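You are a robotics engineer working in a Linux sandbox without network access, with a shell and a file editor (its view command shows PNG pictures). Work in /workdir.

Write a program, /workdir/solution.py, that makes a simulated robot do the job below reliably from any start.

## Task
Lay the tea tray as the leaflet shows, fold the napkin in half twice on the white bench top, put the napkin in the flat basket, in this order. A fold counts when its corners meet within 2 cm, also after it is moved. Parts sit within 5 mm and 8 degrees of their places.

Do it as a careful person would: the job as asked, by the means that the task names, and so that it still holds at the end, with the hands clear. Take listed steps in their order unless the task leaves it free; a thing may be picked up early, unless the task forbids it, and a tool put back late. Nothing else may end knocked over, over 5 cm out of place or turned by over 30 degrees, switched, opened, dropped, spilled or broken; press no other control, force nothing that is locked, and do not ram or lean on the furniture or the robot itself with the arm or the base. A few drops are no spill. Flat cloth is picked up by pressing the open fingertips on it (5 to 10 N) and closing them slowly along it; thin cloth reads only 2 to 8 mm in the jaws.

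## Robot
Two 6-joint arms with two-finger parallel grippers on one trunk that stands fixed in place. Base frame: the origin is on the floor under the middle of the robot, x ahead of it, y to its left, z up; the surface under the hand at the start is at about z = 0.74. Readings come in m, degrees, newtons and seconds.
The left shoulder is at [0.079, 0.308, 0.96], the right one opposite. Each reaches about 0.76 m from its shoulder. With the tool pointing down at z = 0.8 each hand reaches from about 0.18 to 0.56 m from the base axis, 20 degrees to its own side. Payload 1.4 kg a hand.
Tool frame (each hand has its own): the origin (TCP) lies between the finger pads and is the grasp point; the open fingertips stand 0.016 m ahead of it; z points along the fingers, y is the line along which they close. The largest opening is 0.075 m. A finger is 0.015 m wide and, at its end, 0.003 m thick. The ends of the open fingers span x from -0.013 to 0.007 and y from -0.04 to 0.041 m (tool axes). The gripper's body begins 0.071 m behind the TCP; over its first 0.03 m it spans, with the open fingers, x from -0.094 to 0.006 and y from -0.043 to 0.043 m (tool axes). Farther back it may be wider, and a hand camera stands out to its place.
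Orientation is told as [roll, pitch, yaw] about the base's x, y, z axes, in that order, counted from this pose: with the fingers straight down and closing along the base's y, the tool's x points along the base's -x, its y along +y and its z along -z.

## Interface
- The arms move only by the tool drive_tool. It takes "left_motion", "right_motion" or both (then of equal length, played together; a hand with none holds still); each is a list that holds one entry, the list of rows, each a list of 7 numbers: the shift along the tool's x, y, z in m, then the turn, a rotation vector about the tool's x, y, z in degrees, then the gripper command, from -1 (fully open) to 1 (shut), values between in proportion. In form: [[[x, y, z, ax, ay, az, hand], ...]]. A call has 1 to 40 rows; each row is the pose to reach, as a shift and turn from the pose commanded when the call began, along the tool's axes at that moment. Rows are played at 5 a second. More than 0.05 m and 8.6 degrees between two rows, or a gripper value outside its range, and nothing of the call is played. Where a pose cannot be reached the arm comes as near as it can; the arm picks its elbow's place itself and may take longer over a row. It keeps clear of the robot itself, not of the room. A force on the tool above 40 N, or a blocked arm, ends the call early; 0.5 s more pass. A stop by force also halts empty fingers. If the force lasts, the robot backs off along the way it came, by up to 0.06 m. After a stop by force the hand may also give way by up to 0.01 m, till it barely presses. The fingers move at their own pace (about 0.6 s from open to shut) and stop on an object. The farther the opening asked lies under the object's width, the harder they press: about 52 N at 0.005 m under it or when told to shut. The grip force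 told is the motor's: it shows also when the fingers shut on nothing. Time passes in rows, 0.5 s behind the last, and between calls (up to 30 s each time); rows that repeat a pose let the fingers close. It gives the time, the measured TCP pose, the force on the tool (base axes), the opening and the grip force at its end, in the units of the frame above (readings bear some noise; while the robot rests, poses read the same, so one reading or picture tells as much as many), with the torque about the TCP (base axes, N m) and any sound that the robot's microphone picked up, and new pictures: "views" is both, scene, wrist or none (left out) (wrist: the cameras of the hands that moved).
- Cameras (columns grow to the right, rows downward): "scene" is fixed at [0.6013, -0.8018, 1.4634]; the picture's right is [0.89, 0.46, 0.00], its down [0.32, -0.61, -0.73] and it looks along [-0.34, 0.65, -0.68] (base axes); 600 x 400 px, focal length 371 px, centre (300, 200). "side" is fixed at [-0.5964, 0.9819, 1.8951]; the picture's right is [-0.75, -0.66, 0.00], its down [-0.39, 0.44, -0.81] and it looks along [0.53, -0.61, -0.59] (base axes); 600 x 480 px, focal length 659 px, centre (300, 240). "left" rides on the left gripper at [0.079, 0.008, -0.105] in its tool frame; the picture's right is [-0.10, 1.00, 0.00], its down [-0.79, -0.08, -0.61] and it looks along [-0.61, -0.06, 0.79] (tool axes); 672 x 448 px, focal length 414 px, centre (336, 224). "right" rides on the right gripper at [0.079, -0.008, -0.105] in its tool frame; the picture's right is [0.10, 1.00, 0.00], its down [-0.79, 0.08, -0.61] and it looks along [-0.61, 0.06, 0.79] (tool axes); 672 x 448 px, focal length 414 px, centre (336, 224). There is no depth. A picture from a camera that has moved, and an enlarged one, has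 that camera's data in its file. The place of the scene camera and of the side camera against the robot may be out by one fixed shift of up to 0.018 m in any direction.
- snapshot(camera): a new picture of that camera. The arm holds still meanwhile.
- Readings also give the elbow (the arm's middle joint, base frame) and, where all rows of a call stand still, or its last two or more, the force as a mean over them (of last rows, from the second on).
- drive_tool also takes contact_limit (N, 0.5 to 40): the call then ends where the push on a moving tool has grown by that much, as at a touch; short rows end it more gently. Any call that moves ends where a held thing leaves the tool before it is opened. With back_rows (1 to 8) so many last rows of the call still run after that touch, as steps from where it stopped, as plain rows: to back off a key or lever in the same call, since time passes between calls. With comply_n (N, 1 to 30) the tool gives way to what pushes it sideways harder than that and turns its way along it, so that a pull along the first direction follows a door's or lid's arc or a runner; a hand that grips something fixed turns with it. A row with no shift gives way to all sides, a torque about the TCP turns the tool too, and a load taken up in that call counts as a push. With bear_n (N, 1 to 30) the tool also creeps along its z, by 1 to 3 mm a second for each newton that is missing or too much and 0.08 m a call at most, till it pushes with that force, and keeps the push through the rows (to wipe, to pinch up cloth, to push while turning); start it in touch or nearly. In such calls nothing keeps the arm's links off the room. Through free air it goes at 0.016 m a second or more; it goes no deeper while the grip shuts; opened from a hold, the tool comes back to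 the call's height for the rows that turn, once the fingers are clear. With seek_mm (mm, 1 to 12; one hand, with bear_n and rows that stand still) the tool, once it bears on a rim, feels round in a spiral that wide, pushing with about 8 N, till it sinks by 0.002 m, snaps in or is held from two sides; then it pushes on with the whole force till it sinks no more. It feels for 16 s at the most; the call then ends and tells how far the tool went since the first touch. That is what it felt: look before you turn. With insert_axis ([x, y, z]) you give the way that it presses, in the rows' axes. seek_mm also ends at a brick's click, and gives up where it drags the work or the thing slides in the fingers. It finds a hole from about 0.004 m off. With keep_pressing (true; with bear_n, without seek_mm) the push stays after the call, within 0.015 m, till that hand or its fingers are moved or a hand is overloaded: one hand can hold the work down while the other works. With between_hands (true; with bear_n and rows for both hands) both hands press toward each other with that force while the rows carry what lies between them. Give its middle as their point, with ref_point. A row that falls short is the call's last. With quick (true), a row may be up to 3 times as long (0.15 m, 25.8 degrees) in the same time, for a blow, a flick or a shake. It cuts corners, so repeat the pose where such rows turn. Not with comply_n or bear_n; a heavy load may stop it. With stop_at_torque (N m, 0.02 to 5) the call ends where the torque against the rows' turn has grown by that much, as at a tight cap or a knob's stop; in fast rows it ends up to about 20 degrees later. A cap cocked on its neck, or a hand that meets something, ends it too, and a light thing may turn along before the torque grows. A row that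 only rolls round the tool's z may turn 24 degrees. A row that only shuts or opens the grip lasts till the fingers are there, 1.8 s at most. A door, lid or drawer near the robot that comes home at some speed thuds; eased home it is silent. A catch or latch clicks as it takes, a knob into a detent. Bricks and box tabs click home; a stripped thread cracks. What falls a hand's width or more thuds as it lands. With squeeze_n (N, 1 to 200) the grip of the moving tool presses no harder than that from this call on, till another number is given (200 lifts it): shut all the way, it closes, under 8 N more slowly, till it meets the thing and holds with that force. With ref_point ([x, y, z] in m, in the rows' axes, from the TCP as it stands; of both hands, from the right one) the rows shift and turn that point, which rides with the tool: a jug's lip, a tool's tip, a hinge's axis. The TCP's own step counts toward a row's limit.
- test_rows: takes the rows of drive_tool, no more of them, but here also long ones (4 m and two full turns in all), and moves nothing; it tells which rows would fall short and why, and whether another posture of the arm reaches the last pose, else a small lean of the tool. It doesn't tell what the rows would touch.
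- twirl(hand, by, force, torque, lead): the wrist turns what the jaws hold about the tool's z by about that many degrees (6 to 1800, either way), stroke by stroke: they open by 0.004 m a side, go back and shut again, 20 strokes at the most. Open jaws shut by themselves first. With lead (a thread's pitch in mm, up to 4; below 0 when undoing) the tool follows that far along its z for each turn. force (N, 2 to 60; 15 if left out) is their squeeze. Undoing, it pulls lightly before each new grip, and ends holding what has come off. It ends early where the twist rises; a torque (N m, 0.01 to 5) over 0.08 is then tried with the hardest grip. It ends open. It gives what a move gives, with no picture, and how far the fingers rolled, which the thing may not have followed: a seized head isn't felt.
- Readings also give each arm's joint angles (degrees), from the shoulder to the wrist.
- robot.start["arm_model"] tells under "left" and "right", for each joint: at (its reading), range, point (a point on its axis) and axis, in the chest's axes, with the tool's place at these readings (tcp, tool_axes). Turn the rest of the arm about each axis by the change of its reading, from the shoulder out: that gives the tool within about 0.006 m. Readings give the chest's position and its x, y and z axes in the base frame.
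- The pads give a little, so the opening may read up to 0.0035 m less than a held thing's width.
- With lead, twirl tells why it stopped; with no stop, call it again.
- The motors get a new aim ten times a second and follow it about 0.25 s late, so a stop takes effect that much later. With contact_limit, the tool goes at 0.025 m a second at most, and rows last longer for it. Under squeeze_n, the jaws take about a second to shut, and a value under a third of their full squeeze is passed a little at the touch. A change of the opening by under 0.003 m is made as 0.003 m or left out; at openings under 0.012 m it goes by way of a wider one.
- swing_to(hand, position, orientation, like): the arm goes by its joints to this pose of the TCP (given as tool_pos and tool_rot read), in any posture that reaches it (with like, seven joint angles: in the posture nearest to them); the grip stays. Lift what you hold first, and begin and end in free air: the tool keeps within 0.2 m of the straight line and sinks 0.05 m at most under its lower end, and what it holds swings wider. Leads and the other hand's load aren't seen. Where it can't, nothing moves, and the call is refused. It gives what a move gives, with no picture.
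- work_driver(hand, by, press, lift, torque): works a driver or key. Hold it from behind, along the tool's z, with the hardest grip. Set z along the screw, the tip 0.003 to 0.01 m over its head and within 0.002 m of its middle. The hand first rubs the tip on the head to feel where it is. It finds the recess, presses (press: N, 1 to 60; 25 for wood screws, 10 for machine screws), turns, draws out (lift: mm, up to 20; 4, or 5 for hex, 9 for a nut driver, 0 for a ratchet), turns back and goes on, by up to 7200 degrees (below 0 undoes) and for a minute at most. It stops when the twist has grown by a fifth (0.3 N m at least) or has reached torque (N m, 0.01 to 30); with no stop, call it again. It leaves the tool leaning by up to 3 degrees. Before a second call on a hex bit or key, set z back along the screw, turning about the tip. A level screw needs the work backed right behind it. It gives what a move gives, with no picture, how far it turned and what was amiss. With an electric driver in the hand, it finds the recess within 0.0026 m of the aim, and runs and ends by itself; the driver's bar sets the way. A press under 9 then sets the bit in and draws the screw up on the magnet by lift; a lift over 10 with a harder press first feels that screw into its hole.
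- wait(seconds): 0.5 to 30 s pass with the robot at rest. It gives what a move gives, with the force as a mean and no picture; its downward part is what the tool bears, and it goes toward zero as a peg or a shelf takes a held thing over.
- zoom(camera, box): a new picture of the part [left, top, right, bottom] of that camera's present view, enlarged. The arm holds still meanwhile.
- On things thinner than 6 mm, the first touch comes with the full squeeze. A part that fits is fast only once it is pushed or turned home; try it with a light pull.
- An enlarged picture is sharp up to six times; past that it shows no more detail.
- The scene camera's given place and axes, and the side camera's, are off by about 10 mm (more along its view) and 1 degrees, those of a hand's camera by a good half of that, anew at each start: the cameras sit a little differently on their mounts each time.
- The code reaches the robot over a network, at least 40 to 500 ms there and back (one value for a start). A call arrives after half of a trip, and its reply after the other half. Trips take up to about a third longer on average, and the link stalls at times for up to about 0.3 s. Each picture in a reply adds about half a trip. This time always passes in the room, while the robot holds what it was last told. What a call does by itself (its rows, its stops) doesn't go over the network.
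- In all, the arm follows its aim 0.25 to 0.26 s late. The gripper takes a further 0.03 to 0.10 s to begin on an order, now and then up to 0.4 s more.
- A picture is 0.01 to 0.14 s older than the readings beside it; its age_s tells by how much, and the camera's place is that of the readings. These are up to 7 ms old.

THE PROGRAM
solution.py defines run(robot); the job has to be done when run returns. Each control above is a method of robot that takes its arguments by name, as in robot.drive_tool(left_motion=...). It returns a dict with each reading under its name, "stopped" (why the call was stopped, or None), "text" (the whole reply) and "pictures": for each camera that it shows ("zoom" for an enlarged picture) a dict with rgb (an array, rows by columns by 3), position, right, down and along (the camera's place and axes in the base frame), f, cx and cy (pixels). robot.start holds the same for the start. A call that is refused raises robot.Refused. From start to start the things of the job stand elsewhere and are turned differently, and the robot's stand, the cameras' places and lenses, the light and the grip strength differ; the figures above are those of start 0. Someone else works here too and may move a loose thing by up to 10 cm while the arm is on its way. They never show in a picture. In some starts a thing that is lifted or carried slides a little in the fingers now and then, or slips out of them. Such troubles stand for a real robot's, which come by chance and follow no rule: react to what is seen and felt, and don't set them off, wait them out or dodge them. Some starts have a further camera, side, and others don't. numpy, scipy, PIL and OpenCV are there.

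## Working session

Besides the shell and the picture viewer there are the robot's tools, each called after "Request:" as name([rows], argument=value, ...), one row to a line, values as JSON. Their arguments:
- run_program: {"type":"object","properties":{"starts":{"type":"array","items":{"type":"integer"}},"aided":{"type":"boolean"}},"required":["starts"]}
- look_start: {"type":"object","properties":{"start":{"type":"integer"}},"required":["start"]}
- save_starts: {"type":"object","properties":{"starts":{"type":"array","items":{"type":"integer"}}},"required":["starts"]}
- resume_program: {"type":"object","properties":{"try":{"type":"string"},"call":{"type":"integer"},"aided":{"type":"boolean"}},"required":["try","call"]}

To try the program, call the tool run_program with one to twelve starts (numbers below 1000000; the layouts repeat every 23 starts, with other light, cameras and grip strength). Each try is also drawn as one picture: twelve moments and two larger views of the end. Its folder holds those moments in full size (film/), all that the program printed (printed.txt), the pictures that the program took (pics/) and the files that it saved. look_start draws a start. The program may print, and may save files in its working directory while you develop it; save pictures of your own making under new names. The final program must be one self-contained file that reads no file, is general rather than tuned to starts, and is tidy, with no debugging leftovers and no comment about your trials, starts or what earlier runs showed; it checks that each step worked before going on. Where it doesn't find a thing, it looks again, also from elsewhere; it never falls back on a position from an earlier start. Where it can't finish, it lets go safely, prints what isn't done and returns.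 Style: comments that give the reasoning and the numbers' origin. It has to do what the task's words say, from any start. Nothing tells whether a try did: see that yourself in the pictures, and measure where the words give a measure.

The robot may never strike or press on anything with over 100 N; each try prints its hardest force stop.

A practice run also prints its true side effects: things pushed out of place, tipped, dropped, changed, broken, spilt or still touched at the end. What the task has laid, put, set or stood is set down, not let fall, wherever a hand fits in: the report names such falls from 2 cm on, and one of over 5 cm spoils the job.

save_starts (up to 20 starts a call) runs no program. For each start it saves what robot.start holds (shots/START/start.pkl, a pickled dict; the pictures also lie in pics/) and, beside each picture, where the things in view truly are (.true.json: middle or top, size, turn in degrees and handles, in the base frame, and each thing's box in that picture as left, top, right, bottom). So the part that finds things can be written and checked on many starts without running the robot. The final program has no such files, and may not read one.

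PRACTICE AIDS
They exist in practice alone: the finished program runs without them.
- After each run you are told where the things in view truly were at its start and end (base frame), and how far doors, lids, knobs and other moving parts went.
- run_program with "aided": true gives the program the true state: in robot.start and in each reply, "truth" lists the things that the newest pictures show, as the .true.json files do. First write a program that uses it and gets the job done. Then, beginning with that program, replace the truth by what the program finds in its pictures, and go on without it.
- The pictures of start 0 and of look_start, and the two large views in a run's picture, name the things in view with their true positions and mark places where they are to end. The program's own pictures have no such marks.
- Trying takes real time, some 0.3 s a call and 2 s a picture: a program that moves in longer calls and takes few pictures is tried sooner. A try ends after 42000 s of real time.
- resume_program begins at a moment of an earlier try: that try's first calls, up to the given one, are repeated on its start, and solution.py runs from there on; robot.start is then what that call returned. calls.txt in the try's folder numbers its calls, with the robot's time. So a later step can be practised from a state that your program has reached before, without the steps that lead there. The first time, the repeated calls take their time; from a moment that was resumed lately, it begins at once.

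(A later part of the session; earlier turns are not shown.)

```bash
cd /workdir; cat exp/y.py; cat exp/nap.py exp/devlog.py; cat dry.py dr.sh mk.sh
```

```text
STARTS='100 101 102 103 104 108 11 111 19 2 8 109'.split()
X,Y=flat(0),flat(np.pi/2)
def jaw(g):
    y=g.axes[:,1]; return y*np.sign(y[2])
def first_fold(room,napkin,strip,last):
    def style(arm,tilt,spin):
        def station(s,across,z,gap=0.,leans=(0,)): return gap,[grip(arm,s.at(.122*arm.sign,across,z),s.way,lean,tilt,spin) for lean in leans]
        over=Strip(strip.at(0,LAY[0][0]-.055,0),strip.way); half=Strip((over.middle+napkin.middle)/2,(strip.way+napkin.way)/2); air=(0,12,-12,24,-24,34)
        st=[station(napkin,0,.001,.055),station(napkin,0,.07,.055,air),station(napkin,0,.145,0,air),station(half,0,.145,0,air)]
        st+=[station(strip,a-.055,z,0,sorted(air,key=lambda l:abs(l-last*(z<.09))) if z>.04 else (last,last*.7)) for a,z in LAY]
        return abs(tilt)+20*(spin*arm.sign<0),st+[station(strip,-.077,.012,.04,(last,last*.7))]
    return plan(room,[[style(a,-t*np.sign(s),s) for t in range(-8,41,8) for s in (90,-90)] for a in room.body.arms])
def centre_fold(robot,room,st,strip,mode):
    ps=pinch_up(room,st[0],.055); st=floored(room,st); move(room,[ps]+st[1:5],.014); move(room,[st[4]]*2,count=6)
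    move(room,st[4:-1],.012); low=[g._replace(tips=at_height(g.tips,room.floor[g.arm]+.006)) for g in st[-2]]; move(room,[st[-2],low],.004)
    if mode==1: wide=jaws(room,low,[g.opened(.016) for g in low],.004,.016); move(room,[wide,[g.backed(.04) for g in wide]],.008)
    else:
        wide=jaws(room,low,[g.opened(-.04) for g in low],.005,.04)
        if mode==2: wide=move(room,[wide,[g.shifted(.006*UP) for g in wide],[g.shifted(.012*UP-.025*flat(g.way)) for g in wide]],.005)
        move(room,[wide,raised(wide,.05)],.01)
def plan_turn(room,s,goal):
    ts=np.linspace(0,1,2+int(abs(goal.way-s.way)/.4)); marks=[Strip(s.middle+t*(goal.middle-s.middle),s.way+t*(goal.way-s.way)) for t in ts]
    def style(arm,swing,lean,spin,reach=.08):
        gs=[grip(arm,p,arm.bearing(p)[0]+rad(swing),lean,0,spin) for m in marks for p in [m.at(reach*arm.sign,.015,.002)]]
        return lean,[(0.,[g]) for g in [gs[0].shifted(.05*UP)]+gs+[gs[-1].shifted(.05*UP)]]
    L,R=room.body.arms
    st=plan(room,[[style(L,0,l,sp) for l in (0,12,24) for sp in (90,-90)],[style(R,sw,l,sp) for sw,sp in ((30,60),(60,90)) for l in (12,24,34)]],.012)
    return st and st[1:-1]
def slide(room,st,force):
    approach(room,st[0],0.); ps,pushes=bear(room,st[0],force); st=[[p._replace(tips=at_height(p.tips,f.tips[2])) for p,f in zip(s,ps)] for s in st]
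    move(room,st+st[-1:],.012,pushes=pushes); rep('slid',st[-1]); up=ease_off(room,st[-1],pushes); move(room,[up,raised(up,.04)],.012)
LAY2=[(.195,.16,0),(.187,.141,0),(.11,.134,.1),(.07,.112,.3),(.035,.078,.55),(.012,.04,.85),(0,.014,1)]
def plan_arch(room,s):
    H=room.body.left
    st=plan(room,[[(abs(t)+(sp>0)*10,[(.075,[grip(H,s.at(0,.073-.014,z),s.way+np.pi/2,0,t,sp)]) for z in (.001,.05)]) for t in (0,8,16,24,-8) for sp in (90,-90)]])
    return st and st[0]
def second_fold(room,s,end,spin):
    """end: the strip's frame at the end of the lay, middle at the crease"""
    B,A=room.body.arms
    def hand(arm,tilt,lean):
        m=1 if arm is A else -1; way=0 if arm is A else np.pi
        def G(f,along,z,leans,turned=0,across=None): return [grip(arm,f.at(along,(-.054 if arm is A else .052) if across is None else across,z),f.way+way,l,-m*t,m*(90-spin*turned)) for l in leans for t in (tilt,tilt+12)]
        if arm is A: g=G(s,0,.008,[20],across=-.062)[0]; st=[(.04,[g.shifted(-.02*flat(g.way))]),(.04,[g]),(0.,G(s,0,.02,[25],across=-.058))]
        else: g=G(s,0,.022,[lean],across=.052)[0]; st=[(.04,[g.shifted(-.04*flat(g.way))]),(.04,[g]),(0.,[g])]
        half=Strip((s.middle+end.at(-LAY2[0][0],0,0))/2,(s.way+end.way)/2)
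        st+=[(0.,G(s,0,.08,(45,55,35))),(0.,G(s,0,.15,(50,40))),(0.,G(half,0,.16,(50,40)))]+[(0.,G(end,-a,z,(50,42,34,26) if z>.05 else (45,38,30,22),k)) for a,z,k in LAY2]
        return tilt+(55-lean),st+[(.016,[g.shifted(-.035*flat(g.way)+.008*UP) for g in st[-1][1]])]
    return plan(room,[[hand(B,t,l) for t in (0,12) for l in (55,48)],[hand(A,t,55) for t in (0,12)]])
def layers(robot,label,way=np.pi/2):
    """L1..L4 against their mean: x toward the open end, y toward the hems"""
    C=nap(robot)[[3,0,1,2]]; L=(C-C.mean(0))@about_z(way-np.pi/2)*1e3
    trace(label,*[str(l.round().astype(int).tolist()).replace(' ','') for l in L],'max %d'%(cdist(C,C).max()*1e3),*['%.1f'%(a.gap*1e3) for a in ROOM[0].body.arms]); return C
def carry(robot,room,way0):
    H=room.body.right; C=nap(robot); v=flat(way0); u=flat(way0-np.pi/2); k=room.basket; way=min(k.yaw+np.arange(-4,5)*np.pi/2,key=lambda t:abs(t-np.pi/2)); w=flat(way)
    nose=at_height(C.mean(0),BENCH)-.148*v-.074*u
    def style(tilt):
        op=grip(H,nose+.012*v+.011*UP,way0,20,tilt,90); st=[(.055,[op.shifted(-.02*v)]),(.055,[op]),(0.,[op.shifted(.022*UP-.015*v)._replace(lean=rad(l)) for l in (40,30,20)])]
        for a,z,leans in((.135,.055,(45,35,25)),(.08,.055,(45,35,25)),(0,.05,(40,30,20)),(-.05,.04,(30,20,10)),(-.064,.02,(30,20,10))):
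            st.append((.03*(z<.021),[grip(H,at_height(k.place+a*w,BENCH+z),way,l,tilt,90) for l in leans]))
        return abs(tilt),st
    st=plan(room,[[style(t) for t in (0,-10,-20,10)]])
    if not st: raise Trouble('no carry %s'%WHY[-8:])
    a,lv=tube_grip(room,st[0][0],st[1][0],.055); st=[[g.shifted(lv*UP)] for g, in st]; layers(robot,'gripped',way0)
    move(room,[[a],st[2]],.008); picture(robot,'held',nose+.06*v)
    move(room,st[2:5],.012); layers(robot,'rim',way); picture(robot,'rim',k.place+.12*w); move(room,st[4:],.012); picture(robot,'laid',k.place)
    jaws(room,st[-1],st[-1],.004,.03); move(room,[st[-1],[st[-1][0].backed(.05)]],.008); room.park(H); C=layers(robot,'BASKET',way); trace('at',((C.mean(0)-k.place)@about_z(way-np.pi/2)*1e3).round()); picture(robot,'basket',k.place)
@guarded
def run(robot,room,n):
    i=STARTS.index(n); C=nap(robot); napkin=Strip(C.mean(0),heading((C[[3,2]]-C[[0,1]]).mean(0))); B=room.body; H,A=B.arms
    mode=i%3; spin=(90,60)[i%2]; first,last=((.075,.045),(.07,.035),(.075,.052))[i//4]; half=np.array([.078,.152])
    def spots(xs,ways,half):
        found=[(abs(x-xs[0])+.3*abs(y+.02)+2*max(0,.025-free),np.array([x,y,BENCH])) for x in xs for y in np.arange(-.2,.12,.01) for free in [min(free_room(room,np.array([x,y,BENCH]),w,half,0) for w in ways)] if free>.003]
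        return [m for _,m in sorted(found,key=lambda o:o[0])]
    for m in spots((.41,.39,.43,.45),rad([0,20,40,60,90]),half)[:40]:
        strip=Strip(m,0.); st=first_fold(room,napkin,strip,35*(mode==1))
        if not st: continue
        for g in sorted(spots((.40,.38),[np.pi/2],half),key=lambda g:apart(g,m)+.5*abs(g[1]+.02))[:12:2]:
            goal=Strip(g,np.pi/2); end=Strip(np.array([.31,g[1],BENCH]),np.pi/2)
            if plan_arch(room,goal) and second_fold(room,goal,end,spin) and plan_turn(room,strip,goal): break
        else: continue
        break
    else: raise Trouble('no plan %s'%WHY[-9:])
    trace('FIRST',strip.middle,strip.way,'mode',mode,spin,first,last,goal.middle); centre_fold(robot,room,st,strip,mode); s=strip_now(robot); tell(robot,s,'F1')
    for k in range(2):
        st=plan_turn(room,s,goal)
        if not st: raise Trouble('no turn')
        trace('TURN',goal.middle); slide(room,st,9); s=strip_now(robot); tell(robot,s,'turned %d'%np.degrees(s.way))
        if abs(s.way-goal.way)<rad(12) and apart(s.middle,goal.middle)<.02: break
    ps=plan_arch(room,s); st=second_fold(room,s,end,spin)
    if not(ps and st): raise Trouble('no second %s'%WHY[-6:])
    d=lambda g:np.degrees(g[3:]).round().astype(int); trace('SECOND',0,0,d(ps[0]),'B',d(st[1][0]),d(st[-2][0]),'A',d(st[1][1]),d(st[-2][1]))
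    approach(room,ps,first); ps,pushes=bear(room,ps,7); jaws(room,ps,ps,first,last,pushes=pushes); move(room,[ps,ps],count=2,pushes=pushes); rep('arched',ps); up=ease_off(room,ps,pushes)
    up=jaws(room,up,raised(up,.02),last,.07); move(room,[up,raised(up,.03)]); tell(robot,s,'arch'); st=[[b.shifted((room.floor[H]-BENCH+.001)*UP),a] for b,a in st]
    hover(room,st[0][0].shifted(.04*UP),.04); a,lv=tube_grip(room,st[0][1],st[1][1],.04); st=[[b,x.shifted(lv*UP)] for b,x in st]; move(room,[[a],st[2][1:]],.006)
    move(room,[[st[0][0].shifted(.04*UP)],st[0][:1]],.008); B.settle([H],.001,3); picture(robot,'enter',0,H); move(room,[st[0][:1],st[1][:1]],.006); B.settle([H],.001,2); picture(robot,'in',0,H); shut(room,st[1][0],.04,st[2][0]); tell(robot,s,'grip'); picture(robot,'grip',0,H)
    move(room,st[2:7],.014); move(room,[st[6]]*2,count=6); layers(robot,'hang'); picture(robot,'hang',end.at(-.19,0,.08))
    move(room,st[6:-1]+st[-2:-1],.012); layers(robot,'down'); jaws(room,st[-2],st[-2],.004,.016); move(room,[st[-2],st[-1],raised(st[-1],.05)],.008); room.park(H); room.park(A); layers(robot,'PACKET'); picture(robot,'packet',end.at(-.07,0,.02))
    carry(robot,room,end.way)
import os,re
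def setup(robot):
    n=re.search(r'start(\d+)',os.getcwd()).group(1)
    if 'arm_model' not in robot.start or 'scene' not in robot.start.get('pictures',{}):
        first=pickle.load(open(f'/workdir/runs/{FIRST_RUN}_start{n}/log.pkl','rb'))['start']
        now={**first,**robot.start,'pictures':first['pictures']}; robot=LOG[0]=Logged(robot); robot.start=robot.last=now; things=first['truth']
        B=Body(type('R',(),{'start':first})); B.robot=robot
        for a in B.arms: a.read(now); a.jaws=a.gap
    else:
        robot=LOG[0]=Logged(robot); B=Body(robot); things=robot.start['truth']
    room=Room(B); c=CALS[n]
    for a in B.arms:
        o,sh,m,r=map(np.array,c[a.side]); a.offset,a.shift,a.mount,a.mount_axes=o,sh,m,turn(r); B.renew_aim(a)
    room.tray,room.basket=Tray(*c['marks'][0]),Basket(*c['marks'][1]); room.unknown=0; room.leaflet=Leaflet([.69,0,BENCH],0.,1.)
    K={'small cup':CUP,'tea tin':TIN,'tea strainer':STRAINER,'teapot lid':LID,'clay teapot':TEAPOT}
    for t in things:
        if t['name'] in K:
            p=at_height(t['centre'],BENCH); R=about_z(rad(t['yaw']))
            room.parts.append(Part(K[t['name']],p-R@[.022,.0145,0]*(t['name']=='clay teapot'),R))
    return robot,room,n
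FIRST_RUN='031'
def nap(robot,label=''):
    for t in robot.last.get('truth',[]):
        if t['name']=='napkin':
            C=np.array(t['own_corners']); d=lambda i,j:((C[i]-C[j])*1e3@about_z(getattr(nap,'ang',0.))).round().astype(int)[:2].tolist()
            if label: trace('NAP',label,'top %d'%((t['top_z']-BENCH)*1e3),'open',t['lies_open'],'x',d(3,0),d(2,1),'y',d(0,1),d(3,2),'max %d'%(cdist(C,C).max()*1e3),'z',((C[:,2]-BENCH)*1e3).round().astype(int))
            return C
def shot(robot,at,half=55):
    p=robot.start['pictures']['scene']; l=np.array([p['right'],p['down'],p['along']])@(at-p['position']); u=np.array([p['cx'],p['cy']])+p['f']*l[:2]/l[2]
    robot.zoom(camera='scene',box=[int(u[0]-1.5*half),int(u[1]-half),int(u[0]+1.5*half),int(u[1]+half)])
import pickle, time
class Logged:
    """dev only: records every call"""
    def __init__(s,robot):
        s.__dict__.update(r=robot,start=robot.start,Refused=robot.Refused,log=[],tag='',last=robot.start,truth={})
    def __getattr__(s,n):
        f=getattr(s.r,n)
        def call(**k):
            r=f(**k)
            if 'clock' in r: s.last=r
            rec={a:b for a,b in r.items() if a!='pictures'}
            rec['pictures']={c:dict({a:b for a,b in p.items() if a!='rgb'},png=cv2.imencode('.png',np.asarray(p['rgb']))[1]) for c,p in r.get('pictures',{}).items()}
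            s.log.append(dict(n=len(s.log)+1,call=n,args=k,tag=s.tag,r=rec))
            return r
        return call
    def extra(s): return [l for l in s.last['text'].split('\n') if not l.startswith(('left_','right_','chest','clock','left joints','right joints'))]
    def save(s,**k): pickle.dump(dict(start=s.start,log=s.log,**k),open('log.pkl','wb'))
LOG=[None]
def trace(*a):
    r=LOG[0]; print(len(r.log) if r else '',*[np.array2string(x,precision=3,suppress_small=True,separator=',').replace(' ','') if isinstance(x,np.ndarray) else x for x in a],file=TRACE)
    if r and a[0] in('HOP',): r.tag=a[1]
import sys,io
TRACE=open('trace.txt','w',buffering=1)

def save_room(robot,room):
    robot.save(cal={a.side:(a.offset,a.shift,a.mount,a.mount_axes) for a in room.body.arms},marks=[t and (*t.place[:2],t.yaw) for t in (room.tray,room.basket)])
# dry run with a crude cloth stand-in: dry.py 100,101 [v]
exec(open('t44.py').read().split("S={}")[0]); S={}
def trace(*a):
    if a[0]=='FIRST': S['s']=G['Strip'](a[1],a[2]); S['f']=1
    if a[0]=='TURN': S['s']=G['Strip'](a[1],np.pi/2)
    if a[0]=='down': S['p']=np.array([.31+.14,S['s'].middle[1]+.075,BENCH])
    if verbose or a[0] in('FIRST','SECOND','CARRY','GAVE UP','aim') or 'Traceback' in str(a[0]): print(*[np.round(x,2) if isinstance(x,(float,np.ndarray)) else x for x in a],end=' | ')
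G['Body']=FB; G['shot']=lambda *a:None; G['picture']=lambda *a:None; G['save_room']=lambda r,room: print(' rows',room.body.n,'apart',round(room.body.worst,3),'%.0fs'%(time.time()-t0))
nap0=G['nap']
def fake_nap(robot,label=''):
    C=nap0(robot,'').copy()
    if 'f' in S: s=S['s']; C=np.array([s.at(.152*k,.075,0) for k in (1,-1,-1,1)])
    if 'p' in S: C[:]=S['p']
    return C
G['nap']=fake_nap
for n in (sys.argv[1].split(',')):
    class R: start=dict(load(int(n)%23),truth=truth(int(n)%23)); Refused=Exception; wait=lambda **k:dict(R.start,pictures={})
    G['trace']=trace; S.clear(); G['os'].getcwd=lambda:'start'+n; print(n,end=' '); t0=time.time(); G['run'](R); sys.stdout.flush()
#!/bin/bash
(timeout ${T:-400} python3 dry.py $1 > /tmp/d1 2>&1 &  timeout ${T:-400} python3 dry.py $2 > /tmp/d2 2>&1; wait); cat /tmp/d1 /tmp/d2 | cut -c1-330
#!/bin/sh
cd /workdir; cat src/*.py exp/devlog.py exp/cals.py exp/nap.py "$@" > solution.py
```

```bash
cd /workdir; ./tr.sh 034 'zzzz' | grep -E "==|rel|grip |fin |SECOND" | cut -c1-170 | head -70; cat tr.sh; cat src/25_body.py
```

```text
== 100
20 SECOND 0 194 [0.413,0.005,0.74] A [20,-35,90] [45,-12,-85] B [35,0,130] [-8,-22,50] sp 24
== 101
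20 SECOND 1 254 [0.424,-0.134,0.74] A [20,-35,90] [45,0,-70] B [55,0,105] [-8,-10,75] sp 9
36 fin bR[3,106,1] tR[0,110,3] bL[302,150,1] tL[297,151,1] 1.8 75.0
45 grip bR[15,98,1] tR[48,124,6] bL[303,146,1] tL[297,147,1] 1.8 1.6
51 rel [35.,-101.,64.] [-19.,2.,5.]
51 GAVE UP no grip ['run2222','run2317','fold22297']
== 102
21 SECOND 0 194 [0.414,0.039,0.74] A [20,-25,90] [45,0,-85] B [35,0,130] [2,-22,50] sp 31
32 fin bR[3,118,4] tR[-1,124,4] bL[305,144,1] tL[298,153,1] 1.8 75.0
42 grip bR[18,141,25] tR[12,145,26] bL[305,144,1] tL[298,153,1] 1.8 2.1
48 rel [-21.,4.,-11.] [-27.,5.,-15.]
== 103
21 SECOND 1 224 [0.414,-0.009,0.74] A [20,-12,90] [45,-12,-85] B [55,0,105] [-8,-22,75] sp 17
37 fin bR[3,126,5] tR[-2,145,17] bL[304,142,1] tL[296,158,1] 2.0 74.9
47 grip bR[11,136,27] tR[3,149,29] bL[304,142,1] tL[297,158,1] 2.0 2.0
53 rel [-27.,-0.,-33.] [-38.,0.,-41.]
== 104
21 SECOND 0 224 [0.431,-0.055,0.74] A [20,-12,90] [45,-12,-85] B [45,0,130] [-8,-22,50] sp 19
36 fin bR[2,135,12] tR[3,146,19] bL[304,149,1] tL[299,147,2] 1.8 75.1
47 grip bR[3,135,14] tR[0,136,18] bL[298,152,1] tL[295,150,2] 1.8 2.2
53 rel [-36.,-2.,-19.] [-36.,-2.,-24.]
== 108
22 SECOND 1 224 [0.446,-0.053,0.74] A [20,-25,90] [45,0,-85] B [55,0,105] [-8,-22,75] sp 16
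36 fin bR[2,126,6] tR[0,131,6] bL[304,150,1] tL[301,147,2] 1.9 75.0
47 grip bR[40,120,31] tR[12,140,37] bL[305,150,1] tL[302,146,2] 1.9 2.3
53 rel [-10.,-1.,-2.] [-37.,-0.,-21.]
== 11
21 SECOND 0 194 [0.428,-0.007,0.74] A [20,-25,90] [45,0,-70] B [35,0,130] [-8,-22,50] sp 19
37 fin bR[3,121,6] tR[-1,130,14] bL[304,144,1] tL[298,153,1] 1.8 74.9
49 grip bR[16,138,24] tR[9,143,28] bL[305,145,1] tL[298,154,1] 1.8 2.1
55 rel [-16.,0.,-12.] [-23.,1.,-19.]
== 111
== 19
21 SECOND 0 194 [0.444,-0.039,0.74] A [20,-35,90] [45,-12,-85] B [35,0,130] [-8,-22,50] sp 21
34 fin bR[3,113,4] tR[2,120,5] bL[304,150,1] tL[301,148,2] 1.8 74.8
44 grip bR[10,134,18] tR[6,136,17] bL[304,150,1] tL[301,148,2] 1.8 2.0
50 rel [-22.,-1.,-10.] [-26.,0.,-11.]
== 20
20 SECOND 1 224 [0.489,-0.053,0.74] A [20,-25,90] [45,-12,-85] B [45,0,105] [-8,-34,75] sp 9
32 fin bR[2,123,7] tR[-1,129,9] bL[302,148,1] tL[299,151,1] 1.8 75.0
42 grip bR[6,130,23] tR[2,132,27] bL[300,149,1] tL[296,152,1] 1.8 2.1
48 rel [-34.,-1.,-28.] [-35.,1.,-32.]
#!/bin/bash
# tr.sh RUN [grep -v pattern]
for d in /workdir/runs/$1_start*; do echo == ${d##*start}; grep -v -e "'inset'" -e 'NAP start' ${2:+-e "$2"} $d/trace.txt | sed -E 's/NAP //; s/open [0-9.]+ //; s/, /,/g; s/roll //g; s/^[0-9]+    moved/   m/; s/; the commanded.*//; s/ z \[[0-4],[0-4],[0-4],[0-4]\]//' | cut -c1-130; done
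class Body:
    """Moves the arms and takes their pictures."""

    def __init__(self, robot):
        self.robot = robot
        self.left, self.right = self.arms = Arm(robot.start, 'left'), Arm(robot.start, 'right')

    def other(self, arm):
        return self.right if arm is self.left else self.left

    def take(self, reply):
        for arm in self.arms:
            arm.read(reply)
        return reply

    def play(self, tracks, gaps=None, pushes=None, cloth=False, **options):
        """Play joint tracks ({arm: rows}) of equal length; gaps and pushes give each arm's opening and downward push.

        Limp cloth can set off the robot's slip stop while it is still held, so with `cloth` the move goes on after that.
        """
        count, first = len(next(iter(tracks.values()))), 0
        plans = {arm: (track, np.broadcast_to((gaps or {}).get(arm, arm.jaws), count),
                       np.broadcast_to((pushes or {}).get(arm, 0.0), count)) for arm, track in tracks.items()}
        while first < count:
            motions = {arm.side + '_motion': arm.rows(*(column[first:first + 40] for column in plan))
                       for arm, plan in plans.items()}
            reply = self.take(self.robot.drive_tool(**motions, **options))
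            slip = cloth and re.search(r'row (\d+).*left the tool', reply['stopped'] or '')
            first += int(slip[1]) if slip else 40
            if slip:
                for arm in tracks:
                    arm.goal, arm.aim = arm.q.copy(), arm.chain(arm.q)[:2]
                first = min(first, count - 1)
            elif reply['stopped'] or 'out of reach' in reply['text']:
                for arm in tracks:
                    self.lose_aim(arm)
                return False
        return True

    @staticmethod
    def lose_aim(arm):
        """After a stop the robot's command lies about where the arm is."""
        arm.goal, arm.drag, arm.sag = arm.q.copy(), np.zeros(6), np.zeros(6)
        arm.aim = arm.chain(arm.q)[:2]

    def renew_aim(self, arm):
        """In free air, command the present pose outright, so that the command is known again."""
        place, axes = arm.chain(arm.q)[:2]
        angles = Rotation.from_matrix(axes @ FINGERS_DOWN).as_euler('xyz', degrees=True)
        self.lose_aim(arm)
        try:
            self.take(self.robot.swing_to(hand=arm.side, position=place.tolist(), orientation=angles.tolist(),
                                          like=np.insert(np.degrees(arm.q), 2, 0.0).tolist()))
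        except self.robot.Refused:
            pass

    def settle(self, arms, within=0.001, tries=4):
        """Nudge the command till the readings are at the goal."""
        for _ in range(tries):
            off = [arm for arm in arms if np.linalg.norm(arm.pose()[0] - arm.pose(arm.goal)[0]) > within]
            if not off:
                break
            for arm in off:
                arm.learn_miss()
            self.play({arm: [arm.goal] for arm in off})

    def look(self, arm):
        picture = self.robot.snapshot(camera=arm.side)['pictures'][arm.side]
        return View(picture, arm)


def filled(corners, step):
    """Joint postures with more put between them, so that no joint turns by over `step` at once."""
    return [corners[0]] + [q for a, b in zip(corners, corners[1:])
                           for q in np.linspace(a, b, 2 + int(abs(b - a).max() / step))[1:]]


def paced(arm, corners, step, sweep=rad(6.5)):
    """Rows through joint postures, at most `step` metres and `sweep` apart, easing in and out."""
    fine = np.array(filled(corners, 0.1))
    poses = [arm.pose(q) for q in fine]
    lengths = [max(np.linalg.norm(b[0] - a[0]) / step, np.linalg.norm(turn_of(b[1] @ a[1].T)) / sweep, 1e-6)
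               for a, b in zip(poses, poses[1:])]
    along = np.r_[0, np.cumsum(lengths)]
    count = int(np.ceil(along[-1] + 1))
    speeds = np.minimum(1, 0.5 * np.minimum(np.arange(1, count + 1), np.arange(count, 0, -1)))
    marks = np.cumsum(speeds) / speeds.sum() * along[-1]
    return np.array([np.interp(marks, along, column) for column in fine.T]).T


def straight(arm, start, place, axes, spacing=0.015):
    """Postures along a straight line from posture `start` to a pose, or None."""
    p, r = arm.pose(start)
    swing = turn_of(axes @ r.T)
    count = int(max(np.linalg.norm(place - p) / spacing, np.linalg.norm(swing) / 0.12)) + 1
    track = [start]
    for t in np.arange(1, count + 1) / count:
        track.append(arm.solve(p + t * (place - p), turn(t * swing) @ r, track[-1]))
        if track[-1] is None:
            return None
    return track
```

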